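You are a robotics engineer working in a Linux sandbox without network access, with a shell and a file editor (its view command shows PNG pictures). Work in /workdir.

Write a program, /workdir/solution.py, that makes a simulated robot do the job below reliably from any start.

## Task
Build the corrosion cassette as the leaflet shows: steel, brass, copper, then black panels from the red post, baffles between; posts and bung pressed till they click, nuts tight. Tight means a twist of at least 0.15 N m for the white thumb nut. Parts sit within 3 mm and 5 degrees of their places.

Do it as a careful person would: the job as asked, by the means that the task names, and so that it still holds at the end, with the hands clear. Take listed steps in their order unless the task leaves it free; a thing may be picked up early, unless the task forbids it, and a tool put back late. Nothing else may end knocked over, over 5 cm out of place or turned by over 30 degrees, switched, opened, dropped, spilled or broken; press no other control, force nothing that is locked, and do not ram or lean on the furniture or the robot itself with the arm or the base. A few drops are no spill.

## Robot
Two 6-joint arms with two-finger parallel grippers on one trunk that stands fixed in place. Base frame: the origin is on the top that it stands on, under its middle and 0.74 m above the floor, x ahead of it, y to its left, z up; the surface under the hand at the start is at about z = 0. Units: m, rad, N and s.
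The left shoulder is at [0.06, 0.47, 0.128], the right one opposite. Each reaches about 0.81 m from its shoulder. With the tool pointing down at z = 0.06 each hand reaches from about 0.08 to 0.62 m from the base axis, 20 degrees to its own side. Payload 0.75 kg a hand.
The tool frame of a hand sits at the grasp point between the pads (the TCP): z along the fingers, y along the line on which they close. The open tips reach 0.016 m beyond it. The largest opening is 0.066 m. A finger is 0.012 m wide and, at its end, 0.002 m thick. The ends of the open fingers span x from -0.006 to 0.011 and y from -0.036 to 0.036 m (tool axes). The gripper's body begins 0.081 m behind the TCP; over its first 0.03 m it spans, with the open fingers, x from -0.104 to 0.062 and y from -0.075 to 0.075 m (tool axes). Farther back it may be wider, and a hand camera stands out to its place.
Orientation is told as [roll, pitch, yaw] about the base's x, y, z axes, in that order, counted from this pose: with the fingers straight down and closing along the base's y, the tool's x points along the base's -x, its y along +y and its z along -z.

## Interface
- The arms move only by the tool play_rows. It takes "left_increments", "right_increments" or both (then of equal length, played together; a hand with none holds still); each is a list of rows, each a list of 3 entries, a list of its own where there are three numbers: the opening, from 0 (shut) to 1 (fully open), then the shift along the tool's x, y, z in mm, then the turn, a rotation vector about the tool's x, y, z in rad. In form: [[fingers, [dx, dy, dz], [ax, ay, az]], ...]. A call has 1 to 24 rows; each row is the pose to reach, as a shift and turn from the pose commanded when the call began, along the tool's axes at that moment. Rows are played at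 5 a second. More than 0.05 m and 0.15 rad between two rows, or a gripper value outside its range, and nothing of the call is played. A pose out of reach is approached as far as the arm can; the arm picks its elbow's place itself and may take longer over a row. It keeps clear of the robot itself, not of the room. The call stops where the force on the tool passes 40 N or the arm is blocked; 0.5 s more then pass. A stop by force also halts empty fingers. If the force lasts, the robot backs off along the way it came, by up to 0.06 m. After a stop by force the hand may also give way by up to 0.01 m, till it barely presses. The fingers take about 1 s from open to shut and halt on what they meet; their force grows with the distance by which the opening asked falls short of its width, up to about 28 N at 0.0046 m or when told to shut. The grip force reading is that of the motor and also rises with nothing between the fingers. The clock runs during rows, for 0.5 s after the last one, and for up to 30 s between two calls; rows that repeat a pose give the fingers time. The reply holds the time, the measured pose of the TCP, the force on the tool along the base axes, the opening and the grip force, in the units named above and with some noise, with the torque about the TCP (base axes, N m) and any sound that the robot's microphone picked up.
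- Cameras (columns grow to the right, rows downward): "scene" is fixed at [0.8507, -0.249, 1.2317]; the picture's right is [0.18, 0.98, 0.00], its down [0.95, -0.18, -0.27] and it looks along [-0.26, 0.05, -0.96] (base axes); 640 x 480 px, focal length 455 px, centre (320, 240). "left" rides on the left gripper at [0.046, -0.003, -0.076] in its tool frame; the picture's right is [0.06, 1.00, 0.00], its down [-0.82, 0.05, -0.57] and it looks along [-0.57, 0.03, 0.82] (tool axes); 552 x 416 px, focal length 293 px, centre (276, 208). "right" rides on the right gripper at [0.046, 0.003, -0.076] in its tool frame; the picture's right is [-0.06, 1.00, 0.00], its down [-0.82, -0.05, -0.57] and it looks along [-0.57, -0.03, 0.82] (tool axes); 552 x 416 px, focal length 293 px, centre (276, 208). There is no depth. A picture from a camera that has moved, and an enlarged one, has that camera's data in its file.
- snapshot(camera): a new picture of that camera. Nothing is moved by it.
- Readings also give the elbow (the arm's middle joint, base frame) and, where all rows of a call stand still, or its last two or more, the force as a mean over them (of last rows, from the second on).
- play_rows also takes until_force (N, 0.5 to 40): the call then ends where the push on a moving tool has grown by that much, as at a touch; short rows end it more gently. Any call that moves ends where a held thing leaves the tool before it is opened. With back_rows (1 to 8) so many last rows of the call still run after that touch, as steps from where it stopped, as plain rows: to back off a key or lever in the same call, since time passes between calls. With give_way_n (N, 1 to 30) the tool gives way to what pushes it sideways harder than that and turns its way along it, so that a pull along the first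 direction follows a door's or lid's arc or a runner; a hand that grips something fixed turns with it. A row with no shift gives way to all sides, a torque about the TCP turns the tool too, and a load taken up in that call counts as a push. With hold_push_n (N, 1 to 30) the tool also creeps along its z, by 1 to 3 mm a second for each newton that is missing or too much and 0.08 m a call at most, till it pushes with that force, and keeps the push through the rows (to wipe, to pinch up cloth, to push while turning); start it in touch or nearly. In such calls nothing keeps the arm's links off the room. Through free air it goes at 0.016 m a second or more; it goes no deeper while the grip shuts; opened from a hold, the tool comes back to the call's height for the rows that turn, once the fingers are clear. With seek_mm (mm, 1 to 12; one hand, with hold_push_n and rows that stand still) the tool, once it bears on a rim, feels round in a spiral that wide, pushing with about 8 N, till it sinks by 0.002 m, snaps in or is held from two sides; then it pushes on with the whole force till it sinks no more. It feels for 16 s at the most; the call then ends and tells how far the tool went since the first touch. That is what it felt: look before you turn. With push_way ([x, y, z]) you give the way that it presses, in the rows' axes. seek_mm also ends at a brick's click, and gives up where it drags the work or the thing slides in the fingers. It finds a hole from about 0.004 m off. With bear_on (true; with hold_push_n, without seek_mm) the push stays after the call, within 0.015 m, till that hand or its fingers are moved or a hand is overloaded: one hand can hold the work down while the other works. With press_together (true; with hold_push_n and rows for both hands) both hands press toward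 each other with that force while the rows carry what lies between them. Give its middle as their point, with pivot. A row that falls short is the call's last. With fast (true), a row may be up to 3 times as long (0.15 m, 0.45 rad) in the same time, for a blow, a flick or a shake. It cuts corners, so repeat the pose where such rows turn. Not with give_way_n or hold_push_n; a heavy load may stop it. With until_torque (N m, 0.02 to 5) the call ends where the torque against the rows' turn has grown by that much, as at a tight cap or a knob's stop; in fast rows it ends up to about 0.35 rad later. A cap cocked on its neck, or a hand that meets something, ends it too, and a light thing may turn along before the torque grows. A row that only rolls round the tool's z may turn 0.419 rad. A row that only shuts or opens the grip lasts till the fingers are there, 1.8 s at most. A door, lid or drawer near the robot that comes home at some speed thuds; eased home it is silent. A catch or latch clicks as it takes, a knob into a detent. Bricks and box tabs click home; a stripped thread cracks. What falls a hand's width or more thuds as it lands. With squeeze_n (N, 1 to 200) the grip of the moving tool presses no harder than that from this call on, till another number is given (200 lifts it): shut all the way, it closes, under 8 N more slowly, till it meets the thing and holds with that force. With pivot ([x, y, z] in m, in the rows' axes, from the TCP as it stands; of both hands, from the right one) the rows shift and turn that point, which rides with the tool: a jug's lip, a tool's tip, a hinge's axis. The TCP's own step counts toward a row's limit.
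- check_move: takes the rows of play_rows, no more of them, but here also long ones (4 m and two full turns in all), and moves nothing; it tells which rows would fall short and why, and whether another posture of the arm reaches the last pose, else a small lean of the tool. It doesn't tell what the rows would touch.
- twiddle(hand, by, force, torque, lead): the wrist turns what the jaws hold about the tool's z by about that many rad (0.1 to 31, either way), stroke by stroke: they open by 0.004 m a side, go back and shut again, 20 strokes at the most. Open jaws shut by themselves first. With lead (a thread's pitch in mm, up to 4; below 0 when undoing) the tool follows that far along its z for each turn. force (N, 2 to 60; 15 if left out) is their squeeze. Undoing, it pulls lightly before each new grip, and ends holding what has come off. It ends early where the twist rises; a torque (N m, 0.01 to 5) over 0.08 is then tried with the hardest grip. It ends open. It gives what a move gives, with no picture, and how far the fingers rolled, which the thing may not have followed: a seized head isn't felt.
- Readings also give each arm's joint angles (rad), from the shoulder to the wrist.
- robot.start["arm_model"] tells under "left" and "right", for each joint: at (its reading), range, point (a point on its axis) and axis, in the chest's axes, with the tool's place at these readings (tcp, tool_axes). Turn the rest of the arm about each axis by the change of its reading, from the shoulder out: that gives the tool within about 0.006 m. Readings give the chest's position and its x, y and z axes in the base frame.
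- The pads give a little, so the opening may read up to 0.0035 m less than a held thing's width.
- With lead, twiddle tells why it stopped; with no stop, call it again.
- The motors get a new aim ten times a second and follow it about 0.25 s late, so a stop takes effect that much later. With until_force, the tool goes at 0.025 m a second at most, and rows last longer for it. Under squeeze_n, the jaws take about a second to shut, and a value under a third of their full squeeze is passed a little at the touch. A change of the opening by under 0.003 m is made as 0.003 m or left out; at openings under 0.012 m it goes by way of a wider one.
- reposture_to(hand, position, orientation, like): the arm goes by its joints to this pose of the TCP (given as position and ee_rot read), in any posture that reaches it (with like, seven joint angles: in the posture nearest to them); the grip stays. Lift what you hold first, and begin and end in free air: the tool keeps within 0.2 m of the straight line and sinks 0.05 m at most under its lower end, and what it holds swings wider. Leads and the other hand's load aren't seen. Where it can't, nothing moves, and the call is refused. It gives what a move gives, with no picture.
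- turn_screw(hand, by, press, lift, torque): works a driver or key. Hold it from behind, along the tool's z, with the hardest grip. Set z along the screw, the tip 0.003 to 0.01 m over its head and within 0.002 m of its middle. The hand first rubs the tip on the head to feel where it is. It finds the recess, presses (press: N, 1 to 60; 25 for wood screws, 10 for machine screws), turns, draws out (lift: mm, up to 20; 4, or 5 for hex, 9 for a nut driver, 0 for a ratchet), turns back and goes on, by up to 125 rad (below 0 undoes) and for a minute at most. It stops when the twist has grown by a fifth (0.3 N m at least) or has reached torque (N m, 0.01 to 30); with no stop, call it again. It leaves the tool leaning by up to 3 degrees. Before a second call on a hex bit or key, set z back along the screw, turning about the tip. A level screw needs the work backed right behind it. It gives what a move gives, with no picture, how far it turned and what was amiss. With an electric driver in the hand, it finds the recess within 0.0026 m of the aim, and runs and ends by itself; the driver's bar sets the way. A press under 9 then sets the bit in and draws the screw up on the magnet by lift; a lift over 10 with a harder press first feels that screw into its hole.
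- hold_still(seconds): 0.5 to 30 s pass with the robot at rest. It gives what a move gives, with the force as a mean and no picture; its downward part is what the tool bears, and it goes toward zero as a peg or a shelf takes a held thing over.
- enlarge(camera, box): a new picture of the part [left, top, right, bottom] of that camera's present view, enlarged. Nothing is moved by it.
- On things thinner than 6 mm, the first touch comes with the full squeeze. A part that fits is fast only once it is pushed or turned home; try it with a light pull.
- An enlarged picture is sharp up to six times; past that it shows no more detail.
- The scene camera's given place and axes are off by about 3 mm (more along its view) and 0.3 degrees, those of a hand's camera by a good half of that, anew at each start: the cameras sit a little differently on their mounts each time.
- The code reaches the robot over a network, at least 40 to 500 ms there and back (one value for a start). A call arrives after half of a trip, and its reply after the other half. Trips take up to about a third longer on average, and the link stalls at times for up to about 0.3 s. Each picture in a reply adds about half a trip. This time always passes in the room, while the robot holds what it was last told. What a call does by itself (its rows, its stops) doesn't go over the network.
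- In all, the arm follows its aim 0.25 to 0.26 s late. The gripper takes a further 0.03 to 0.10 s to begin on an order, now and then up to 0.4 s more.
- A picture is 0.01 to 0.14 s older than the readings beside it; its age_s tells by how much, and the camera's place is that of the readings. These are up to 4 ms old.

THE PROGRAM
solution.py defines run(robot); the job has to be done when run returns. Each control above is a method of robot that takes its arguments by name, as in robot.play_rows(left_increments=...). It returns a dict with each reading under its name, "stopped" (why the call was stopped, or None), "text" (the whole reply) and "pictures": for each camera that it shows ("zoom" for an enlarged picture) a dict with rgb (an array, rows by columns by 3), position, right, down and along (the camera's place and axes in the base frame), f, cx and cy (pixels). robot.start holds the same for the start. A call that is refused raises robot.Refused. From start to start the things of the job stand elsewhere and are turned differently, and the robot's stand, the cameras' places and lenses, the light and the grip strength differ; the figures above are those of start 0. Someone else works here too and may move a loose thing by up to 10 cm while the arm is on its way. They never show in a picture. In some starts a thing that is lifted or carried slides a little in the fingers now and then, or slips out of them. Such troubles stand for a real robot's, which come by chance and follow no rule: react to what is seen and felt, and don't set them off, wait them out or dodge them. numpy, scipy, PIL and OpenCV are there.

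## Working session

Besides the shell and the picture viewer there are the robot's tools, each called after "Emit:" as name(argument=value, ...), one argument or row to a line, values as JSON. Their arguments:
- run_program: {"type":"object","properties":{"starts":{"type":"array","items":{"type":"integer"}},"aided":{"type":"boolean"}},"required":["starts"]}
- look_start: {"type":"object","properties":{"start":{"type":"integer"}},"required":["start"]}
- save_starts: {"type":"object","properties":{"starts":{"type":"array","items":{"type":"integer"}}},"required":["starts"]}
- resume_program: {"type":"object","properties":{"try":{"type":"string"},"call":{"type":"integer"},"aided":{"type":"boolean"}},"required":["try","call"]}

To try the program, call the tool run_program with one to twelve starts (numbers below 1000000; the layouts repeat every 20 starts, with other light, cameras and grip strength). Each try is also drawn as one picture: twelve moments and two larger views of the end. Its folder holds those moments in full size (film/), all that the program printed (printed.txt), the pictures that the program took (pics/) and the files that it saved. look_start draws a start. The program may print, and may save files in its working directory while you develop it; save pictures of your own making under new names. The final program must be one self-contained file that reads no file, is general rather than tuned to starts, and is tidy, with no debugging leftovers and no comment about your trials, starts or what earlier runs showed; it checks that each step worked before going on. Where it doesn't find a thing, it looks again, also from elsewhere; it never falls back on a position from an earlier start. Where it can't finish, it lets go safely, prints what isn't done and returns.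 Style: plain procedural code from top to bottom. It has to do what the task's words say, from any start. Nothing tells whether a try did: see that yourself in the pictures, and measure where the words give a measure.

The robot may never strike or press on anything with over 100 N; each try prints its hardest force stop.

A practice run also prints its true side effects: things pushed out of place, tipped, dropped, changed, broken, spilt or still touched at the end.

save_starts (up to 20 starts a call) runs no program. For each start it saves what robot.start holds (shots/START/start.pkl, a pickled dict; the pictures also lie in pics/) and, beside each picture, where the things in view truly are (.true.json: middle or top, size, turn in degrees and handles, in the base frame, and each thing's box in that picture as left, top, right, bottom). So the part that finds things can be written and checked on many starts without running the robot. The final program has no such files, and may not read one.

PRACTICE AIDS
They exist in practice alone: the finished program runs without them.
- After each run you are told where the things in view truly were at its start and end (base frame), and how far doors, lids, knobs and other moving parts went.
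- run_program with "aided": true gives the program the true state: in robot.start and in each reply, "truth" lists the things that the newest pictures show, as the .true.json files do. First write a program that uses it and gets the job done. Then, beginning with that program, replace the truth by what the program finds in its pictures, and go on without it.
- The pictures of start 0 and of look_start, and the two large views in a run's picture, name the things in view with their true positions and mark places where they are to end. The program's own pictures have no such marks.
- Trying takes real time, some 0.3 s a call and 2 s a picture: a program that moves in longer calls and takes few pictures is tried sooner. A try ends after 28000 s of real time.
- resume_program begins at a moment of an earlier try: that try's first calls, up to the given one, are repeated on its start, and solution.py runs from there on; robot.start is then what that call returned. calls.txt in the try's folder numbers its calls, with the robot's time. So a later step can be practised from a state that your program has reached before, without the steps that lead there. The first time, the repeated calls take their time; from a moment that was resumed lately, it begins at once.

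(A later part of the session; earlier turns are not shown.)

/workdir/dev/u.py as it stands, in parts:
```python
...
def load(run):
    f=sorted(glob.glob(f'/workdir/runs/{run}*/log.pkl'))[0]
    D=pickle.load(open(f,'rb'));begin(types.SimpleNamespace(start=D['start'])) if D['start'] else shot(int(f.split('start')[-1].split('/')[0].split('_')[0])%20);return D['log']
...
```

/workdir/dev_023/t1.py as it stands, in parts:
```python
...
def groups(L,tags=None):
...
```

```bash
cd /workdir/dev; cat p8_find.py
```

```text
# ---------------------------------------------------------------- finding things by their colours

TABLE = np.array([0.79, 0.765, 0.69])
COLOURS = dict(  # ranges of hue, saturation and value, once the table has been given its own colour
    red=(-12, 13, 0.4, 1, 0.2, 2), green=(105, 158, 0.2, 1, 0.15, 2), orange=(16, 38, 0.33, 1, 0.5, 2),
    blue=(200, 230, 0.28, 1, 0.2, 2), purple=(238, 310, 0.25, 1, 0.15, 2), teal=(165, 196, 0.24, 1, 0.25, 2),
    brass=(42, 66, 0.42, 1, 0.2, 2), copper=(10, 30, 0.45, 1, 0.1, 1), black=(0, 360, 0, 1, 0, 0.26),
    white=(0, 360, 0, 0.11, 0.6, 2), steel=(0, 360, 0, 0.35, 0.2, 2), grey=(0, 360, 0, 0.11, 0.2, 0.68),
    paper=(0, 360, 0, 0.07, 0.55, 2), table=(25, 70, 0.07, 0.25, 0.55, 2), dark=(0, 360, 0, 1, 0, 0.62))
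WORK_AREA = np.array([(x, y, 0) for x in np.arange(0.2, 0.75, 0.02) for y in np.arange(-0.66, 0.67, 0.02)])


def survey():
    """The scene camera's view of the work area, put together from enlarged pictures."""
    zoom, tile = 3.2, np.array([200, 150])
    whole = take_picture("scene")
    rgb = cv2.resize(whole["rgb"], None, fx=zoom, fy=zoom, interpolation=cv2.INTER_CUBIC)
    centre = (whole["centre"] + 0.5) * zoom - 0.5
    pixels = project(whole, WORK_AREA)
    pixels = pixels[inside(whole, pixels)]
    first = np.floor(pixels.min(0))
    for cell in np.unique((pixels - first) // (tile - 4), axis=0):
        part = take_picture("scene", first + cell * (tile - 4) + [0 * tile, tile])
        scale = zoom * whole["f"] / part["f"]
        warp = np.c_[scale * np.eye(2), centre - scale * part["centre"]]
        x0, y0, x1, y1 = np.r_[warp[:, 2], warp[:, 2] + scale * np.array(part["rgb"].shape[1::-1])].clip(0).astype(int)
        gain = rgb[y0:y1, x0:x1].mean((0, 1)) / part["rgb"].mean((0, 1))
        evened = (part["rgb"] * gain).clip(0, 255).astype(np.uint8)
        cv2.warpAffine(evened, warp, rgb.shape[1::-1], rgb, cv2.INTER_LINEAR, cv2.BORDER_TRANSPARENT)
    view = dict(whole, rgb=rgb, f=zoom * whole["f"], centre=centre)
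    balance(view)
    return view


def balance(view):
    """Give a view its colours as hue, saturation and value, by the colour of the table in it."""
    points = WORK_AREA[inside(view, project(view, WORK_AREA)) & ((WORK_AREA - view["T"][:3, 3]) @ view["T"][:3, 2] > 0.05)]
    bare = ~hidden(points, view["T"][:3, 3], screens_for(view["camera"], ()), 5 * MM) & (points[:, 0] < 0.7)
    colours = sample(view["rgb"], project(view, points[None, bare if bare.sum() > 10 else slice(None)]))[0]
    colours = colours[colours[:, 0] >= np.median(colours[:, 0]) * 0.85]
    white = np.median(colours, 0) / TABLE
    smooth = cv2.GaussianBlur(view["rgb"], (0, 0), 0.8)
    view["hsv"] = cv2.cvtColor((smooth / white).astype(np.float32), cv2.COLOR_RGB2HSV)
    view["masks"], view["scale"] = {}, view["f"] * MM / view["T"][2, 3] * -view["T"][2, 2]


def stands_out(view):
    """Where a view differs from its surroundings in tint or brightness."""
    small = cv2.resize(view["rgb"], None, fx=0.25, fy=0.25, interpolation=cv2.INTER_AREA)
    around = cv2.resize(cv2.medianBlur(small, 2 * int(view["f"] * 8 * MM) + 1), view["rgb"].shape[1::-1])
    red, green, blue = cv2.split(cv2.GaussianBlur(tone_of(view["rgb"]) - tone_of(around), (0, 0), 1.2))
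    return (np.abs(blue - red) > 0.035) | (np.abs(green) > 0.13)


def mask_of(view, colour, blur=0):
    """Where a view shows a colour, blurred by about so many millimetres."""
    masks = view["masks"]
    if (colour, 0) not in masks:
        h0, h1, s0, s1, v0, v1 = COLOURS[colour]
        h, s, v = cv2.split(view["hsv"])
        mask = ((h - h0) % 360 <= h1 - h0) & (s >= s0) & (s <= s1) & (v >= v0) & (v <= v1)
        masks[colour, 0] = (mask & stands_out(view) if colour in ("white", "steel", "grey") else mask).astype(np.float32)
    if (colour, blur) not in masks:
        masks[colour, blur] = cv2.GaussianBlur(masks[colour, 0], (0, 0), view["scale"] * blur)
    return masks[colour, blur]


def crop(view, points):
    """The part of a large view round these points."""
    pixels = project(refresh(view), points)
    x0, y0 = np.clip(pixels.min(0) - 80, 0, np.array(view["rgb"].shape[1::-1]) - 20).astype(int)
    x1, y1 = np.maximum(pixels.max(0) + 80, [x0 + 20, y0 + 20]).astype(int)
    rgb, hsv = view["rgb"][y0:y1, x0:x1], view["hsv"][y0:y1, x0:x1]
    return dict(view, rgb=rgb, hsv=hsv, tone=tone_of(rgb), blurred={}, masks={}, centre=view["centre"] - [x0, y0])


def likeness(view, pattern, frames, blur=0.7):
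    """How well a pattern of (points, colour, weight) matches the view at each frame; at most one."""
    total = 0
    for points, colour, weight in pattern:
        pixels = project(view, apply(frames, points))
        total = total + weight * (sample(mask_of(view, colour, blur), pixels)[..., 0] * inside(view, pixels, 0)).mean(-1)
    return total / sum(weight for _, _, weight in pattern if weight > 0)


def hunt(view, colour, points, rate, poses, size, rest=None, tumbled=False):
    """Search the work area for the frames that rate best, with some of the points on the colour. Best first."""
    rows, columns = np.nonzero(mask_of(view, colour)[::2, ::2] > 0.5)
    pixels = np.c_[columns, rows] * 2
    pixels = pixels[(np.abs(on_level(view, pixels, 0.01) - WORK_AREA.mean(0)) < [0.34, 0.72, 1]).all(1)]
    if not len(pixels):
        return []
    count = min(8000, 1000 + 3 * len(pixels)) * (1 + 2 * tumbled)
    frames = frame(about(Z, RANDOM.uniform(0, 2 * np.pi, count))) @ poses[RANDOM.integers(len(poses), size=count)]
    anchors = apply(frames, points[RANDOM.integers(len(points), size=count), None])[:, 0]
    pixels = pixels[RANDOM.integers(len(pixels), size=count)]
    for _ in range(3 if rest else 1):
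        frames[:, :2, 3] = (on_level(view, pixels, anchors[:, 2:] + frames[:, 2:3, 3]) - anchors)[:, :2]
        frames = rest(frames) if rest else frames
    stages = ((0, 200), (16, 120), (12, 80), (10, 60), (8, 40), (6, 30), (5, 30), (4, 30), (3, 30), (2, 30), (1, 30))
    for step, keep in np.repeat(stages, 1 + 2 * tumbled, 0):
        tries = np.repeat(frames[:, None], 20 if step else 1, 1)
        noise = RANDOM.normal(size=tries.shape[:2] + (6,)) * step * MM * RANDOM.choice([0.3, 1], tries.shape[:2] + (6,))
        noise[:, 0], noise[..., 2:5] = 0, noise[..., 2:5] * tumbled
        tries[..., :3, :3] = rot(noise[..., 3:].reshape(-1, 3) / size).reshape(tries.shape[:2] + (3, 3)) @ tries[..., :3, :3]
        tries[..., :3, 3] += noise[..., :3] * [1, 1, 0] + noise[..., 2:3] * unit(view["T"][:3, 3] - tries[..., :3, 3])
        tries = rest(tries) if rest and not tumbled else tries
        blur = 0.7 if 0 < step < 4 else 2 if 0 < step < 8 else min(6, round(size * 150))
        scores = rate(tries.reshape(-1, 4, 4), blur).reshape(tries.shape[:2])
        frames, scores = tries[np.arange(len(tries)), scores.argmax(1)], scores.max(1)
        order = np.argsort(-scores)
        cells = np.c_[frames[order, :2, 3] // max(0.7 * size, 0.025), np.rint(frames[order, :2, :2].reshape(-1, 4) * 1.2)]
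        order = order[np.sort(np.unique(cells, axis=0, return_index=True)[1])][:keep * (1 + 2 * tumbled)]
        frames, scores = frames[order], scores[order]
    return list(zip(frames, scores))


def patch(xs, ys, zs):
    return np.array([(x, y, z) for x in xs for y in ys for z in zs]) * MM


def set_fixture(name, form, view, pattern, size):
    """Find one of the large things that stand flat on the table; of its likely places the edges decide."""
    hits = hunt(view, pattern[0][1], pattern[0][0], lambda T, blur: likeness(view, pattern, T, blur), np.eye(4)[None], size)
    middle, fits = form["bounds"][0].mean(0) * [1, 1, 0], []
    for T in [T @ frame(turn(Z, spin), middle) @ frame(p=-middle) for T, _ in hits[:3] for spin in (0, 180)]:
        T, _, share, _ = fit([crop(view, apply(T, form["corners"]))], [(form, np.eye(4))], T,
                             upright_doubt(T, [5, 5, 0.1], [0.02, 0.02, 2]), things([name]))
        fits.append((likeness(view, pattern, T[None])[0] + 0.5 * share, T))
    score, T = max(fits + [(0.55, np.eye(4))], key=lambda pair: pair[0])
    if score > 0.55:
        set_node(name, T, upright_doubt(T, [8, 8, 0.15], [0.03, 0.03, 2]), form=form)
        NODES[name]["known"] = bool(measure(name, crop(view, corners_of(name)), 0.35))
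    return is_known(name)


def find_fixtures(view):
    """Find the base by its rings, the two boards by their colours and the leaflet by its paper."""
    base = [(ring_points(13.4, 18, -148) * MM, "red", 1), (ring_points(13.4, 18, 148) * MM, "green", 1),
            (ring_points(9.4, 18, -80, -48) * MM, "orange", 1), (patch(range(-120, 121, 30), (-55, 0, 55), [18]), "table", -1)]
    rim = np.r_[patch((-88, 88), range(-120, 190, 20), [6]), patch(range(-80, 81, 20), (188,), [6])]
    beyond = np.r_[patch((-104, 104), range(-120, 190, 20), [0]), patch(range(-80, 81, 20), (-146, 204), [0])]
    rack = [(rim, "teal", 2), (beyond, "teal", -2), (patch((18, 30, 42), [152], (30, 42)), "purple", 0.7),
            (patch(range(-75, -10, 15), (135, 155, 175), [6]), "teal", 1),
            (patch((-63, -21, 21, 63), (-85, -65), [55]), "teal", -1)]
    board = [(patch([x], [y], range(28, 85, 6)), colour, 1) for (x, y), colour in zip(CUPS, ("red", "green"))]
    board += [(patch(range(-135, 136, 15), (-6, 6), [26]), "table", -1), (patch(range(-135, 136, 15), (-6, 6), [26]), "blue", -1)]
    border = np.r_[patch([0], (-205, 205), range(10, 290, 20)), patch([0], range(-200, 201, 20), (6, 292))]
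    beyond = np.r_[patch([0], (-220, 220), range(10, 200, 20)), patch([0], range(-200, 201, 20), (-14,))]
    leaflet = [(apply(SHEET, border), "paper", 2), (apply(SHEET, beyond), "table", 1),
               (apply(SHEET, patch([0], range(45, 190, 20), (25, 40, 55))), "dark", 1)]
    wanted = (("base", BASE, base, 0.15), ("rack", RACK, rack, 0.15), ("board", BOARD, board, 0.1),
              ("leaflet", LEAFLET, leaflet, 0.2))
    return all([is_known(name) or set_fixture(name, form, view, pattern, size) for name, form, pattern, size in wanted])


def is_known(name):
    return NODES.get(name, {}).get("known", False)


def add_part(name, kind, colour, parent=None, T=np.eye(4), spread=doubt(1, 1)):
    set_node(name, T, spread, parent, kind=KINDS[kind], form=KINDS[kind]["form"], colour=colour, known=bool(parent))


def let_rest(points, frames):
    """Lower or raise frames of a body until it rests on what is there."""
    points = apply(frames, points)
    return moved(frames, (relief_at(points)[..., 0] * MM - points[..., 2]).max(-1)[..., None] * Z)


def without_known(view, colour):
    """The view with a colour wiped where the leaflet, an arm or a known thing of that colour stands."""
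    mask = mask_of(view, colour).copy()
    others = [name for name, node in NODES.items() if node.get("colour") != colour and name != "leaflet"]
    outlines = [apply(T, body["corners"]) for form, T in screens_for(view["camera"], others) for body in form["solids"]]
    for ring, x, y in (("red", -148, 0), ("green", 148, 0), ("orange", -80, -48)):
        if ring == colour:
            outlines.append(apply(where("base"), ring_points(17 if y == 0 else 12, 18, x, y) * MM))
    for corners in outlines:
        if apply(inv(view["T"]), corners)[:, 2].min() > 0:
            hull = cv2.convexHull(np.rint(project(view, corners)).astype(np.int32))
            cv2.fillConvexPoly(mask, hull, 0)
            cv2.polylines(mask, [hull], True, 0, 5)
    return dict(view, masks={(colour, 0): mask})


def fills_outline(view, colour, points, frames, blur=0.7):
    """How well a colour fills the outline of a body at each frame, and stops there."""
    pixels = project(view, apply(frames, points))
    ways = ring_points(1, 0, n=20)[:, :2]
    rim = np.take_along_axis(pixels, (pixels @ ways.T).argmax(1)[..., None], 1)
    rim = np.concatenate([rim, (rim + np.roll(rim, 1, 1)) / 2], 1)
    out = np.r_[ways, unit(ways + np.roll(ways, 1, 0))] * MM * view["f"] / np.linalg.norm(
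        frames[:, None, :3, 3:] - view["T"][:3, 3:], axis=2)
    body, within, beyond = (sample(mask_of(view, colour, blur), p)[..., 0].mean(1)
                            for p in (pixels, rim - 1.5 * out, rim + (1.5 + blur) * out))
    return (body + within) / 2 - 1.2 * beyond


def likely_frames(name, view):
    """Where a part may lie, in any of its ways, best first. Its colour tells where to look, its edges decide."""
    kind, colour = NODES[name]["kind"], NODES[name]["colour"]
    wiped, hits, fits = without_known(refresh(view), colour), [], []
    for pose in kind["rests"]:
        found = hunt(wiped, colour, kind["hull"], lambda T, blur: fills_outline(wiped, colour, kind["hull"], T, blur), pose[None],
                     kind["size"], lambda T: let_rest(kind["hull"], T))
        spots = np.array([apply(T, kind["middle"]) for T, _ in found])
        hits += [hit for k, hit in enumerate(found) if (np.linalg.norm(spots[:k] - spots[k], axis=1) > 0.03).all()][:4]
    for T, score in hits:
        middle, part = apply(T, kind["middle"]), crop(view, apply(T, kind["hull"]))
        for spin in (0, 180) if score > max(0.2, max(score for _, score in hits) - 0.25) else ():
            guess = frame(turn(Z, spin), middle) @ moved(T, -middle)
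            spread = upright_doubt(guess, [2, 2, 1.5], np.degrees(np.array([1.5, 1.5, 3]) * MM / kind["size"]).clip(1, 7))
            guess, _, share, count = fit([part], [(kind["form"], np.eye(4))], guess, spread, things(), most=900)
            filled = fills_outline(wiped, colour, kind["hull"], guess[None])[0]
            fits.append((filled, count * (share - 0.55), count, guess, spread))
    longest = max([entry[2] for entry in fits] + [1])
    return [entry[3:] for entry in sorted(fits, key=lambda entry: -entry[0] - 1.5 * entry[1] / longest)]


def backdrop(view):
    """For each pixel, the nearest known surface point (in the camera's axes) and the number of the thing that it belongs to."""
    size = view["rgb"].shape[1::-1]
    rays = np.dstack([(np.dstack(np.meshgrid(*map(np.arange, size))) - view["centre"]) / view["f"], np.ones(size[::-1])])
    depth = view["T"][2, 3] / np.maximum(-rays @ view["T"][2, :3], 1e-3)
    owner = np.zeros(depth.shape, int)
    for k, (form, T) in enumerate(screens_for(view["camera"], ()), 1):
        C = inv(view["T"]) @ T
        for body in form["solids"]:
            pixels = project(view, apply(T, body["corners"]))
            (x0, y0), (x1, y1) = np.clip([pixels.min(0), pixels.max(0) + 1], 0, size).astype(int)
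            normals = body["planes"][:, :3] @ C[:3, :3].T
            rate = rays[y0:y1, x0:x1] @ normals.T + 1e-15
            t = (normals @ C[:3, 3] - body["planes"][:, 3]) / rate
            enter = np.where(rate < 0, t, 0).max(-1)
            hit = (enter < np.where(rate > 0, t, np.inf).min(-1)) & (enter < depth[y0:y1, x0:x1])
            depth[y0:y1, x0:x1][hit], owner[y0:y1, x0:x1][hit] = enter[hit], k
    return (rays * depth[..., None]).astype(np.float32), owner


def oddness(view, owner, pale=False):
< truncated lines 244-249 >
...ter = np.median(tint[on], 0), light[on] - np.median(light[on])
        shade, paler = 1 + 12 * usual.std(), (usual - tint[on]) @ usual / (usual @ usual + 0.002)
        odd[on] = np.max([(tint[on] - usual).std(1) / (0.04 + 0.35 * usual.std()) - 0.6, pale * (3 * paler - 0.7),
                          lighter / 0.2 / shade - 0.5, -lighter / 0.45 / shade - 0.3], 0).clip(0, 1)
    return cv2.morphologyEx(odd, cv2.MORPH_OPEN, np.ones((3, 3), np.uint8))


def note_clutter(view):
    """Keep where the first survey shows labels, the table's edge or the room, so that they are not taken for parts later."""
    owner = backdrop(refresh(view))[1]
    table = (mask_of(view, "table", 1) > 0.5) | (view["hsv"][..., 2] > 0.72)
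    strange = np.where(owner == 0, ~table, oddness(view, owner) > 0.7).astype(np.uint8)
    broad = cv2.morphologyEx(strange, cv2.MORPH_OPEN, np.ones((int(3.5 * view["scale"]) + 2,) * 2, np.uint8))
    ROOM["clutter"] = dict(T=view["T"], f=view["f"], centre=view["centre"], mask=cv2.dilate(broad, np.ones((7, 7), np.uint8)))


def unexplained(view, colour):
    """The view marked where it differs from the things that are known, the more so where it shows a colour."""
    points, owner = backdrop(refresh(view))
    clean = sample(ROOM["clutter"]["mask"], project(ROOM["clutter"], apply(view["T"], points)))[..., 0] == 0
    plain = cv2.GaussianBlur((view["hsv"][..., 1] < 0.4).astype(np.float32), (0, 0), 1) if COLOURS[colour][2] == 0 else 0
    pale = colour == "white"
    weights = np.maximum(0.3 + 0.4 * plain, 1.6 * mask_of(view, "paper", 0.5) if pale else mask_of(view, colour, 0.5))
    marks = clean * np.minimum(oddness(view, np.where(clean, owner, -1), pale) * weights, 1)
    return without_known(dict(view, masks={(colour, 0): marks}, depth=clean * points[..., 2]), colour)


def covers(view, colour, points, frames, blur):
    """How well the marks of a view fill the outline of a body at each frame and stop there, and how much of it the view shows."""
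    room = apply(frames, points)
    spots = np.concatenate([project(view, room), apply(inv(view["T"]), room)[..., 2:]], -1)
    rim = np.take_along_axis(spots, (spots @ ring_points(1, 0, n=12).T).argmax(1)[..., None], 1)
    sides = np.roll(rim, -1, 1) - rim
    out = (sides[..., [1, 0, 2]] * [1, -1, 0]).repeat(4, 1)
    rim = (rim[:, :, None] + np.linspace(0.125, 0.875, 4)[:, None] * sides[:, :, None]).reshape(out.shape)
    lengths, pixel = np.linalg.norm(out, axis=-1) + 1e-9, MM * view["f"] / rim[..., 2:].clip(0.03)
    area = (rim * out).sum((1, 2)) / 8 / (pixel.mean((1, 2)) * np.ptp(points, axis=0).max() / MM) ** 2

    def marks(at):
        seen = inside(view, at[..., :2], 0) & (sample(view["depth"], at[..., :2])[..., 0] > at[..., 2] - 3 * MM)
        return seen * sample(mask_of(view, colour, blur), at[..., :2])[..., 0], seen

    body, seen = marks(spots)
    edge = marks(rim - 1.2 * pixel * unit(out))[0] - 2.4 * marks(rim + (1.2 + blur) * pixel * unit(out))[0]
    weight = area.clip(1e-3, 1) ** 0.25 * (spots[..., 2].min(1) > 0.03)
    return weight * (body.mean(1) + np.average(edge, 1, lengths)) / 2, weight * seen.mean(1)


def unrest(points, frames):
    """By how much a body at each frame floats above what is there or sinks into it."""
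    points = apply(frames, points)
    gaps = points[..., 2] - relief_at(points)[..., 0] * MM
    return gaps.min(-1).clip(0) - 2 * gaps.clip(-0.01, 0).mean(-1) - 2 * points[..., 2].min(-1).clip(None, 0)


def fallen_score(name, views, frames, blur=0.7):
    """How well a part at each frame accounts for the marks in the views, and rests on what is there."""
    kind, colour = NODES[name]["kind"], NODES[name]["colour"]
    painted = kind["hull"][kind["hull"][:, 2] < 70 * MM]
    match, seen = np.mean([covers(view, colour, painted, frames, blur) for view in views], 0)
    return 1.3 * match / (seen + 0.5) - 8 * unrest(kind["hull"], frames)


def fallen_frames(name, views, tumbled=True):
    """Where a part may have come to lie, stand or lean, by the marks in the views. Best first."""
    kind, count = NODES[name]["kind"], 3000
    points, back = kind["hull"] - kind["middle"], frame(p=-kind["middle"])
    poses = np.r_[kind["rests"], [np.eye(4)]][RANDOM.integers(len(kind["rests"]) + 1, size=count)]
    poses = poses @ frame(rot(RANDOM.normal(size=(count, 3)) * RANDOM.choice([0, 0.3, 1.5], (count, 1)) * tumbled))
    hits = hunt(views[0], NODES[name]["colour"], points, lambda T, blur: fallen_score(name, views, T @ back, blur), poses,
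                kind["size"], lambda T: let_rest(points, T), tumbled)
    return [(T @ back, score) for T, score in hits]


def least_turned(kind, T, before):
    """Of the frames in which a part looks the same, the one that is most upright and turned least from how it was."""
    return min(T @ kind["alike"], key=lambda F: np.linalg.norm(rotvec(before[:3, :3].T @ F[:3, :3])) - 1.5 * F[2, 2])


def best_fallen(name, views):
    """The frame of a fallen part on which the marks and the edges in several views agree best, and its score."""
    kind, source = NODES[name]["kind"], NODES[name].get("source", where(name))
    near = doubt(2, np.clip(np.degrees(3 * MM / kind["size"]), 1.5, 8))
    hits = fallen_frames(name, views, False)[:4] + fallen_frames(name, views[-1:])[:3]
    for k in range(len(views)):
        hits += fallen_frames(name, views[k:] + views[:k])[:5]
    guesses = [(T, near) for T, _ in hits] + [(source, doubt(size, size * 0.6)) for size in (3, 8, 8)]
    if kind is KINDS["panel"]:
        guesses += [(source @ shift(0, y, 0), 2 * near) for y in range(-24, 25, 8)]
        guesses += [(source @ shift(0, 0, 14) @ frame(turn(Y, lean)), 4 * near) for lean in (-40, 40)]
    screens, fits = things(), []
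    for T, spread in guesses:
        T = least_turned(kind, T, where(name))
        T, _, share, count = fit(views, [(kind["form"], np.eye(4))], T, spread, screens, most=900)
        usual = 0.08 * (np.abs(T[2, :3]).max() > 0.995) - angle(T[:3, 2], where(name)[:3, 2]) / 1200
        fits.append((T, fallen_score(name, views, T[None])[0] + usual, share, count))
    frames, scores, shares, counts = (np.array(column) for column in zip(*fits))
    seen = counts / (np.percentile(counts, 90) + 1)
    scores += (shares - (0.45 if kind is KINDS["nut"] else 0.55)) * np.interp(seen, [0, 0.4, 1], [0, 1.1, 1.8])
    return scores.max(), frames[scores.argmax()]


def search_round(name, view, points):
    """Search where the scene view shows some points, and from two other sides with a free hand's camera."""
    node, spot = NODES[name], points.mean(0)
    views, lines = [crop(view, np.r_[points, spot + patch((-50, 50), (-50, 50), [0])])], [unit(view["T"][:3, 3] - spot)]
    hands = [hand for hand in HANDS if not ARM[hand]["holds"]]
    for hand in sorted(hands, key=lambda hand: np.linalg.norm(ARM[hand]["shoulder"] - spot)):
        while len(views) < 3:
            set_fingers(hand, FULL_OPENING)
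            side = turn(Z, RANDOM.uniform(0, 360)) @ X
            if not aim_camera(hand, [points], max(0.2, 1.8 * node["kind"]["size"]), lambda ways: ways @ side / 2
                              + 8 * np.abs((ways @ np.transpose(lines)).max(1) - 0.7) + 3 * np.abs(ways[:, 2] - 0.75)):
                break
            close = take_picture(hand)
            measure_fixtures(close)
            balance(refresh(close))
            views.append(dict(unexplained(close, node["colour"]), screens=finger_things(hand)))
            lines.append(unit(close["T"][:3, 3] - spot))
        rest(hand)
    return best_fallen(name, views[1:] + [unexplained(views[0], node["colour"])])


def find_fallen(name, view):
    """Search for a part that has fallen: where the scene view suggests, under where it was last, and where it came from."""
    node, kind = NODES[name], NODES[name]["kind"]
    map_room()
    hits = fallen_frames(name, [unexplained(view, node["colour"])])
    hits.sort(key=lambda hit: 0.6 * np.linalg.norm((hit[0] - where(name))[:2, 3]) - hit[1])
    frames = [T for T, _ in hits]
    frames[1:1] = [let_rest(kind["hull"], where(name)), node.get("source", where(name))]
    tried, best = [], (0.4, None)
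    while frames and best[0] < 0.7 and len(tried) < 5:
        points = apply(frames.pop(0), kind["hull"])
        if all(np.linalg.norm(points.mean(0) - spot) > 0.04 for spot in tried):
            tried.append(points.mean(0))
            score, T = search_round(name, view, points)
            if np.linalg.norm(apply(T, kind["middle"]) - tried[-1]) < 0.06:
                best = max(best, (score, T), key=lambda pair: pair[0])
            elif score > 0.3:
                frames.insert(0, T)
    if best[1] is not None:
        set_node(name, inv(where("scene lens")) @ best[1], doubt(1.2, 3), "scene lens", known=True)
        attach(name, None)
    return is_known(name)


def find_loose(name, view):
    """Search the whole work area for a part, and check the find in an enlarged picture."""
    last, NODES[name]["known"] = where(name), False
    map_room()
    for guess, spread in likely_frames(name, view)[:2]:
        set_node(name, inv(where("scene lens")) @ guess, spread, "scene lens")
        if measure(name, picture_of("scene", corners_of(name)), 0.6, doubt(8, 3)):
            attach(name, None)
            NODES[name]["known"] = True
            return True
    set_node(name, last, doubt(10, 10))
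    return False


def find_again(name, view):
    """Search for a part that is not where it should be. One that has merely been moved is soon found from above."""
    node = NODES[name]
    searches = [find_fallen] + [find_loose] * (name in LOOSE)
    for search in searches if "source" in node or node.get("sought") else searches[::-1]:
        if search(name, view):
            break
    node["sought"] = True


LOOSE = {"rail 1": "blue", "rail 2": "blue", "nut 1": "white", "nut 2": "white", "bung": "orange"}
PANEL_LOOKS = dict(steel=(170, 0.2, 0.33), brass=(54, 0.68, 0.47), copper=(20, 0.78, 0.22), black=(174, 0.17, 0.11),
                   white=(75, 0.08, 0.72))
PANEL_ORDER = ("steel", "steel", "white", "brass", "brass", "white", "copper", "copper", "white", "black", "black")


def colour_code(hsv):
    hue, saturation, value = np.moveaxis(np.asarray(hsv, float), -1, 0)
    return np.stack([saturation * np.cos(np.radians(hue)) / 0.14, saturation * np.sin(np.radians(hue)) / 0.14,
                     np.log(value + 0.02) / 0.33], -1)


def note_colour(name, view):
    """Keep the colour that a panel shows in a view, and whether its edges are there."""
    eye, T = refresh(view)["T"][:3, 3], where(name)
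    points = apply(T, patch([1.5 * np.sign(apply(inv(T), eye)[0])], range(-20, 21, 5), range(25, 56, 5)))
    points = points[inside(view, project(view, points)) & ~hidden(points, eye, screens_for(view["camera"], [name]), 2 * MM)]
    if len(points) > 5:
        x, y = np.rint(project(view, points)).astype(int).T
        weight = len(points) * (unit(eye - T[:3, 3]) @ T[:3, 0]) ** 2 + 0.01
        NODES[name]["looks"].append((np.median(colour_code(view["hsv"][y, x]), 0), weight))
    found = try_fit(name, crop(view, corners_of(name)))
    NODES[name]["shares"].append((found["share"], found["count"] + 0.01))


def sort_panels(view):
    """Give the kit's eleven colours to the slots of the rack that match them best; one slot is empty."""
    names = [f"panel {k}" for k in range(len(RACK_SLOTS))]
    costs = np.zeros((len(names), len(names)))
    for row, name in zip(costs, names):
        note_colour(name, view)
        code, there = (np.average([value for value, _ in notes], 0, [weight for _, weight in notes])
                       for notes in (NODES[name]["looks"], NODES[name]["shares"]))
        row[:-1] = [np.linalg.norm(code - colour_code(PANEL_LOOKS[colour])) ** 1.5 for colour in PANEL_ORDER]
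        row[-1] = 40 * there
    for name, column in zip(names, linear_sum_assignment(costs)[1]):
        NODES[name].update(colour=(*PANEL_ORDER, None)[column], known=column < len(PANEL_ORDER))


def find_parts(view):
    """Note the parts that stand in their holders, and search for those that lie loose."""
    leaning = doubt([0.4, 1.5, 0.1], [0.5, 1.5, 0.7])
    for k, (x, y) in enumerate(RACK_SLOTS):
        add_part(f"panel {k}", "panel", None, "rack", shift(x, y, 6), leaning)
        NODES[f"panel {k}"].update(looks=[(np.zeros(3), 1e-6)], shares=[])
    sort_panels(view)
    add_part("tag", "tag", "purple", "rack", shift(30, 152, 6), doubt([0.7, 0.4, 0.1], [1.5, 0.5, 0.7]))
    add_part("keeper", "keeper", "grey", "board", shift(0, 0, 14), doubt([1.5, 1.5, 0.2], [0.3, 0.1, 0.5]))
    for colour, (x, y) in zip(("red", "green"), CUPS):
        add_part(colour + " post", "post", colour, "board", shift(x, y, 20), doubt([0.5, 0.5, 0.2], [1, 1, 3]))
    for name in ("keeper", "red post", "green post", "tag"):
        NODES[name]["known"] = measure(name, crop(view, corners_of(name)), 0.45) is not False
    for name, colour in LOOSE.items():
        add_part(name, name.split()[0], colour)
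        find_loose(name, view)


def get_bearings(hand):
    """A few looks from different sides tell how an arm truly stands against its readings."""
    own, sure = ("board" if hand == "left" else "rack"), False
    learn_lens(hand)
    for name, azimuth in (("base", 130), (own, 70), (own, 250), ("base", 60), (own, 0), ("base", 180)):
        way = turn(Z, SIDE[hand] * azimuth) @ unit([1, 0, 1.1])
        plate = apply(where(name), NODES[name]["form"]["solids"][0]["corners"]) + 0.01 * Z
        plate = (plate + plate.mean(0)) / 2
        if not aim_camera(hand, [plate], 0.28, lambda ways: 6 * (1 - ways @ way), list(NODES)):
            continue
        view = take_picture(hand)
        if not sure:
            parts = [(form, inv(where("base")) @ T) for form, T in things(["leaflet"])]
            found = try_fit("base", view, parts=parts, screens=finger_things(hand))
            if found["share"] < 0.55 or found["count"] < 100:
                continue
            believe(found, doubt(1.5, 0.5))
        sure = any([measure(other, view) for other in ("base", own, "keeper", "rail 1", "rail 2") if is_known(other)])
        if sure and name == "rack":
            balance(view)
            sort_panels(view)
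    return sure


def take_stock():
    """Move both arms out of the view, find everything, and let each arm get its bearings."""
    for hand in HANDS:
        lifted = joints(hand) + [0, -0.25, 0.1, 0, 0, 0]
        play(hand, in_rows(hand, np.array([joints(hand), lifted, resting_posture(hand)])))
    for _ in range(3):
        view = survey()
        if find_fixtures(view):
            break
    else:
        raise Trouble("the base, the boards or the leaflet cannot be seen")
    find_parts(view)
    map_room()
    for hand in HANDS:
        if not (get_bearings(hand) or get_bearings(hand)):
            raise Trouble(f"the {hand} camera does not show the work")
        rest(hand)
    note_clutter(view)
```

```bash
cd /workdir/dev; cat > d14.py <<'EOF'
exec(open('/workdir/dev/u.py').read())
import glob,re,os
best={}
for f in sorted(glob.glob('/workdir/runs/*_start*/b*_*.pkl')):
    m=re.search(r'runs/(\d+)_start(\d+)[^/]*/b(\d+)_(\d+)',f)
    run,st,k,c=map(int,m.groups())
    best.setdefault((st%20,run,st),[]).append((c,k,f))
out={}
for (lay,run,st),v in sorted(best.items()):
    c,k,f=min(v)
    if c>70: continue
    S=pickle.load(open(f,'rb'))
    N=S['nodes']
    s=f'L{lay} run{run} s{st} b{k}_{c} '
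    for n in ('bung','nut 1','nut 2'):
        if n in N and N[n]['parent'] is None:
            T=N[n]['T'];s+=f"{n} ({T[0,3]:.3f},{T[1,3]:.3f},{T[2,3]*1000:.0f}) z=({T[0,2]:.2f},{T[1,2]:.2f},{T[2,2]:.2f}) d={np.hypot(T[0,3]-.06,abs(T[1,3])-.47):.3f} | "
    out[lay]=(f,s)
for l in sorted(out): print(out[l][1])
pickle.dump({l:out[l][0] for l in out},open('states.pkl','wb'))
EOF
python3 d14.py
```

```text
L0 run29 s160 b0_47 bung (0.700,0.334,10) z=(0.24,-0.97,-0.01) d=0.654 | nut 1 (0.518,0.371,7) z=(0.04,-0.03,1.00) d=0.469 | nut 2 (0.671,0.266,7) z=(0.03,-0.02,1.00) d=0.645 | 
L1 run29 s161 b0_43 bung (0.327,0.331,9) z=(-0.01,-1.00,-0.01) d=0.301 | nut 1 (0.521,0.275,5) z=(0.06,0.01,1.00) d=0.501 | nut 2 (0.527,0.362,-1) z=(0.03,-0.03,1.00) d=0.479 | 
L2 run27 s2 b1_48 bung (0.611,-0.102,8) z=(0.20,0.98,0.00) d=0.663 | nut 1 (0.572,0.075,5) z=(0.02,0.04,1.00) d=0.647 | nut 2 (0.469,0.223,6) z=(0.04,0.03,1.00) d=0.478 | 
L3 run26 s3 b1_48 bung (0.627,0.074,16) z=(0.49,-0.87,-0.01) d=0.691 | nut 1 (0.474,0.220,7) z=(0.03,-0.04,1.00) d=0.483 | nut 2 (0.238,0.301,-1) z=(0.04,-0.03,1.00) d=0.245 | 
L4 run29 s164 b0_45 bung (0.667,0.258,15) z=(0.84,0.54,0.01) d=0.643 | nut 1 (0.652,0.152,0) z=(0.03,0.02,1.00) d=0.672 | nut 2 (0.528,0.370,7) z=(0.02,-0.03,1.00) d=0.478 | 
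L5 run23 s125 b0_46 bung (0.659,0.485,8) z=(0.93,-0.36,-0.00) d=0.600 | nut 1 (0.520,0.424,6) z=(0.01,-0.04,1.00) d=0.462 | nut 2 (0.393,0.520,0) z=(0.02,-0.03,1.00) d=0.337 | 
L6 run28 s6 b1_48 bung (0.623,0.269,15) z=(0.34,0.94,-0.00) d=0.598 | nut 1 (0.471,0.374,6) z=(0.04,0.01,1.00) d=0.422 | nut 2 (0.619,0.450,-0) z=(0.03,0.02,1.00) d=0.560 | 
L7 run29 s167 b0_46 bung (0.629,0.203,12) z=(0.04,0.95,0.30) d=0.628 | nut 1 (0.475,0.375,7) z=(0.02,-0.05,1.00) d=0.426 | nut 2 (0.510,0.479,1) z=(0.02,-0.04,1.00) d=0.450 | 
L8 run26 s8 b14_47 bung (0.641,0.069,9) z=(-0.57,-0.82,-0.10) d=0.706 | nut 1 (0.446,0.458,0) z=(0.03,-0.03,1.00) d=0.386 | nut 2 (0.518,0.375,6) z=(0.03,-0.04,1.00) d=0.468 | 
L9 run22 s109 b0_44 bung (0.431,0.442,9) z=(0.99,0.10,-0.01) d=0.372 | nut 1 (0.519,0.371,6) z=(0.04,-0.02,1.00) d=0.470 | nut 2 (0.592,0.477,-0) z=(0.02,-0.04,1.00) d=0.532 | 
L10 run30 s170 b0_47 bung (0.510,0.376,8) z=(-0.07,1.00,0.00) d=0.460 | nut 1 (0.634,0.179,8) z=(0.01,0.01,1.00) d=0.644 | nut 2 (0.479,0.313,7) z=(0.04,-0.01,1.00) d=0.448 | 
L11 run26 s11 b0_49 bung (0.504,0.348,14) z=(0.61,-0.79,-0.00) d=0.461 | nut 1 (0.604,0.047,1) z=(0.02,0.00,1.00) d=0.689 | nut 2 (0.465,0.322,7) z=(0.04,0.00,1.00) d=0.431 | 
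L12 run30 s172 b0_47 bung (0.368,0.450,8) z=(0.94,-0.35,-0.01) d=0.308 | nut 1 (0.671,0.064,1) z=(0.02,0.01,1.00) d=0.734 | nut 2 (0.526,0.367,6) z=(0.04,-0.01,1.00) d=0.477 | 
L13 run31 s173 b0_46 bung (0.687,0.060,9) z=(0.20,0.98,-0.03) d=0.750 | nut 1 (0.701,0.154,1) z=(0.13,-0.02,0.99) d=0.714 | nut 2 (0.526,0.374,7) z=(0.04,-0.01,1.00) d=0.476 | 
L14 run30 s174 b0_52 bung (0.660,0.124,9) z=(0.29,-0.96,-0.02) d=0.693 | nut 1 (0.467,0.370,7) z=(0.05,0.00,1.00) d=0.419 | nut 2 (0.386,0.474,1) z=(0.04,-0.02,1.00) d=0.326 | 
L15 run31 s175 b0_61 bung (0.652,0.212,9) z=(0.69,0.72,0.00) d=0.645 | nut 1 (0.466,0.274,6) z=(0.03,-0.04,1.00) d=0.451 | nut 2 (0.619,0.351,-0) z=(0.02,-0.04,1.00) d=0.572 | 
L16 run30 s176 b0_46 bung (0.384,0.370,9) z=(-0.97,0.24,0.01) d=0.339 | nut 1 (0.474,0.277,7) z=(0.03,-0.00,1.00) d=0.457 | nut 2 (0.346,0.375,-0) z=(0.04,-0.01,1.00) d=0.302 | 
L17 run31 s177 b0_46 bung (0.352,0.429,9) z=(0.37,0.93,-0.00) d=0.295 | nut 1 (0.400,0.484,1) z=(0.02,0.01,1.00) d=0.340 | nut 2 (0.468,0.371,7) z=(0.03,0.01,1.00) d=0.420 | 
L18 run31 s178 b0_50 bung (0.328,0.369,9) z=(0.83,0.55,-0.00) d=0.286 | nut 1 (0.574,0.124,0) z=(0.14,0.01,0.99) d=0.619 | nut 2 (0.466,0.324,7) z=(0.03,-0.01,1.00) d=0.432 | 
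L19 run24 s159 b0_47 bung (0.464,0.471,10) z=(-0.94,-0.33,0.01) d=0.404 | nut 1 (0.522,0.372,7) z=(0.04,-0.02,1.00) d=0.472 | nut 2 (0.368,0.170,1) z=(0.04,-0.00,1.00) d=0.430 | 
```

```bash
cd /workdir/dev; cat p0_geom.py | sed -n 1,90p; cat ed.py; cat go.py; cat dbg.py | head -120; cat mk.sh chk.sh
```

```text
import cv2
import numpy as np
from scipy.optimize import linear_sum_assignment
from scipy.spatial import ConvexHull, cKDTree
from scipy.spatial.transform import Rotation

MM = 0.001
X, Y, Z = np.eye(3)
DOWN = np.diag([-1.0, 1.0, -1.0])
RANDOM = np.random.default_rng(0)


# ---------------------------------------------------------------- frames

def unit(v):
    v = np.asarray(v, float)
    return v / np.maximum(np.linalg.norm(v, axis=-1, keepdims=True), 1e-12)


def rot(vector):
    return Rotation.from_rotvec(vector).as_matrix()


def turn(axis, degrees):
    return rot(unit(axis) * np.radians(degrees))


def rotvec(R):
    return Rotation.from_matrix(R).as_rotvec()


def frame(R=np.eye(3), p=(0, 0, 0)):
    T = np.zeros(np.broadcast_shapes(np.shape(R)[:-2], np.shape(p)[:-1]) + (4, 4))
    T[..., :3, :3], T[..., :3, 3], T[..., 3, 3] = R, p, 1
    return T


def shift(x, y, z):
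    """A frame shifted by so many millimetres."""
    return frame(p=np.array([x, y, z]) * MM)


def moved(T, d):
    return frame(T[..., :3, :3], T[..., :3, 3] + d)


def inv(T):
    back = np.swapaxes(T[..., :3, :3], -1, -2)
    return frame(back, -(back @ T[..., :3, 3:])[..., 0])


def apply(T, points):
    """Points carried by one frame, or by each of a stack of frames."""
    if T.ndim == 2:
        return np.asarray(points) @ T[:3, :3].T + T[:3, 3]
    return points @ np.swapaxes(T[..., :3, :3], -1, -2) + T[..., None, :3, 3]


def adjoint(T):
    """Takes a small step in the axes of T to a motion of the whole room."""
    R = T[:3, :3]
    return np.block([[R, np.cross(np.eye(3), T[:3, 3]) @ R], [np.zeros((3, 3)), R]])


def step_of(T):
    return np.r_[T[:3, 3], rotvec(T[:3, :3])]


def frame_of(step):
    return frame(rot(step[3:]), step[:3])


def between(A, B, s):
    return A @ frame_of(s * step_of(inv(A) @ B))


def angle(a, b):
    return np.degrees(np.arccos(np.clip(unit(a) @ unit(b), -1, 1)))


def swing(a, b):
    """The shortest rotation that takes direction a to direction b."""
    return turn(np.cross(a, b), angle(a, b))


def heading(v):
    return np.degrees(np.arctan2(v[1], v[0]))
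def sub(f,*pairs):
    s=open(f).read()
    for a,b in zip(pairs[::2],pairs[1::2]):
        assert s.count(a)==1,(f,a,s.count(a));s=s.replace(a,b)
    open(f,'w').write(s)
def func(f,name,new):
    s=open(f).read();a=s.index('def '+name+'(');b=s.find('\n\n\n',a);b=len(s.rstrip()) if b<0 else b
    open(f,'w').write(s[:a]+new.strip('\n')+s[b:])
# usage: go.py 'TODO expr' [run state] [extra files]  -> builds ../solution.py ; prints the call to resume from
import sys,glob,pickle,base64,zlib,os
a=sys.argv[1:];todo=a.pop(0);extra=[x for x in a if x.endswith('.py')] or ['e9.py'];a=[x for x in a if not x.endswith('.py')];st=None
if a:
    f=sorted(glob.glob(f'/workdir/runs/{a[0]}*/{a[1]}*.pkl'))[0];b=open(f,'rb').read();st=base64.b64encode(zlib.compress(b)).decode()
    print('resume try',f.split('/')[3],'call',pickle.loads(b)['n'])
open('/workdir/dev/_cfg.py','w').write(f'\nSTATE={st!r}\nTODO={todo}\nMISHAP={bool(a) and a[1][0]=="m"}\n')
os.system('/workdir/dev/mk.sh _cfg.py dbg.py '+' '.join(extra))


# ---- dev logging
import pickle, time, copy, traceback
FITS=[];LOG=[];TXT=[];T0=time.time()
def say(*a):
    TXT.append(f'[{len(LOG)}] '+' '.join(str(np.round(x,2).tolist()) if isinstance(x,(np.ndarray,float,np.floating)) else str(x) for x in a))
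_call=call
def call(control,**a):
    r=_call(control,**a)
    e=dict(name=control,args=a,r={k:v for k,v in r.items() if k!='pictures'},n=len(LOG),last={k:v for k,v in LINK['reply'].items() if k not in('pictures','text','truth')},fits=[])
    e['pics']={k:{**p,'rgb':cv2.imencode('.jpg',p['rgb'][:,:,::-1],[1,93])[1]} for k,p in r.get('pictures',{}).items()} or None
    e['arm']={h:{k:copy.copy(ARM[h][k]) for k in('q','aim','lag','lead','opening','holds','width')} for h in HANDS}
    e['where']={k:where(k) for k in NODES if 'joints' not in k};e['known']=[k for k in NODES if NODES[k].get('known')]
    e['offsets']={h:NODES[h+' joints']['offsets'] for h in HANDS}
    LOG.append(e)
    if r.get('stopped'): say('STOP',r['stopped'])
    if 'heard' in r.get('text',''): say('SOUND',[l for l in r['text'].split('\n') if 'heard' in l])
    return r
_try_fit=try_fit
def try_fit(name,view,*a,**k):
    f=_try_fit(name,view,*a,**k)
    if LOG and LOG[-1]['pics']: LOG[-1]['fits'].append(dict(name=name,rel=inv(view['T'])@f['T'],share=f['share'],count=f['count'],step=f['step'],info=f['information']))
    return f
_measure=measure;TAKEN=[];_believe=believe
def believe(found,*a):
    TAKEN.append(found);_believe(found,*a)
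def measure(name,view,*a,**k):
    TAKEN.clear();n0=len(LOG[-1]['fits']);r=_measure(name,view,*a,**k)
    if LOG[-1]['fits'] and r is not None:
        f=TAKEN[0] if TAKEN else LOG[-1]['fits'][n0]
        if TAKEN and f['share']!=LOG[-1]['fits'][n0]['share']: say('  STRAY from',LOG[-1]['fits'][n0]['share'])
        LOG[-1]['fits'][n0:]=[g for g in LOG[-1]['fits'][n0:] if g['share']==f['share']][:1]
        say('  fit',view['camera'],name,r,f['share'],f['count'],np.round(f['step'][:3]*1e3,1),np.round(np.degrees(f['step'][3:]),1))
    return r
def save():
    open('log.txt','w').write('\n'.join(TXT)+'\n');pickle.dump(dict(log=LOG,start=LINK['robot'].start if not STATE else None),open('log.pkl','wb'))
def snap_state(name='state'):
    keep=lambda d:{k:v for k,v in d.items() if k not in('kind','form')}
    pickle.dump(dict(n=len(LOG),clutter=ROOM.get('clutter'),nodes={k:keep(v) for k,v in NODES.items()},P=BELIEF['P'],arm=ARM,reply={k:v for k,v in LINK['reply'].items() if k not in('pictures','truth')},first={k:dict({a:b for a,b in v.items() if a!='rgb'},shape=v['rgb'].shape) for k,v in LINK['first pictures'].items()}),open(name+'.pkl','wb'))
def restore(robot):
    import base64,zlib
    S=pickle.loads(zlib.decompress(base64.b64decode(STATE)))
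    LINK.update({'robot':robot,'first pictures':{k:dict(v,rgb=np.zeros(v['shape'],np.uint8)) for k,v in S['first'].items()},'reply':S['reply'],'clicks':0})
    NODES.clear();NODES.update(S['nodes']);BELIEF['P']=S['P'];ARM.update(S['arm']);ROOM['clutter']=S.get('clutter') or dict(T=np.eye(4),f=1,centre=np.zeros(2),mask=np.zeros((9,9),np.uint8))
    for n,v in NODES.items():
        w=n.split()
        if n in('base','rack','board','leaflet'): v['form']=dict(base=BASE,rack=RACK,board=BOARD,leaflet=LEAFLET)[n]
        elif 'colour' in v: v['kind']=KINDS[w[0]] if w[0] in KINDS else KINDS[w[-1]];v['form']=v['kind']['form']
    LOG.extend(dict(pics=None,name='old',n=k,fits=[]) for k in range(S['n']))
    call('hold_still',seconds=0.5);map_room()
#!/bin/bash
# usage: mk.sh extra files...  -> ../solution.py
cd /workdir/dev; cat $(ls p[0-9]*.py) "$@" > ../solution.py; python3 -m pyflakes ../solution.py 2>/dev/null | head; python3 -c "import ast;ast.parse(open('../solution.py').read())"
#!/bin/bash
# summary of dev runs: chk.sh 030
for d in ../runs/$1_start*; do echo == $(basename $d); grep "STEP\|TROUBLE\|STOP\|SOUND\|< lower False\|> push_home\|< close_in False\|< twist_taken\|\] stroke\|< parts_amiss\|< find_fallen" $d/log.txt | sed 's/stopped in//; s/; the commanded.*//' | cut -c1-110 | awk '/STEP/{s=$0;next}{if(s){print substr(s,1,28);s=""};print "    "$0}'; done
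```

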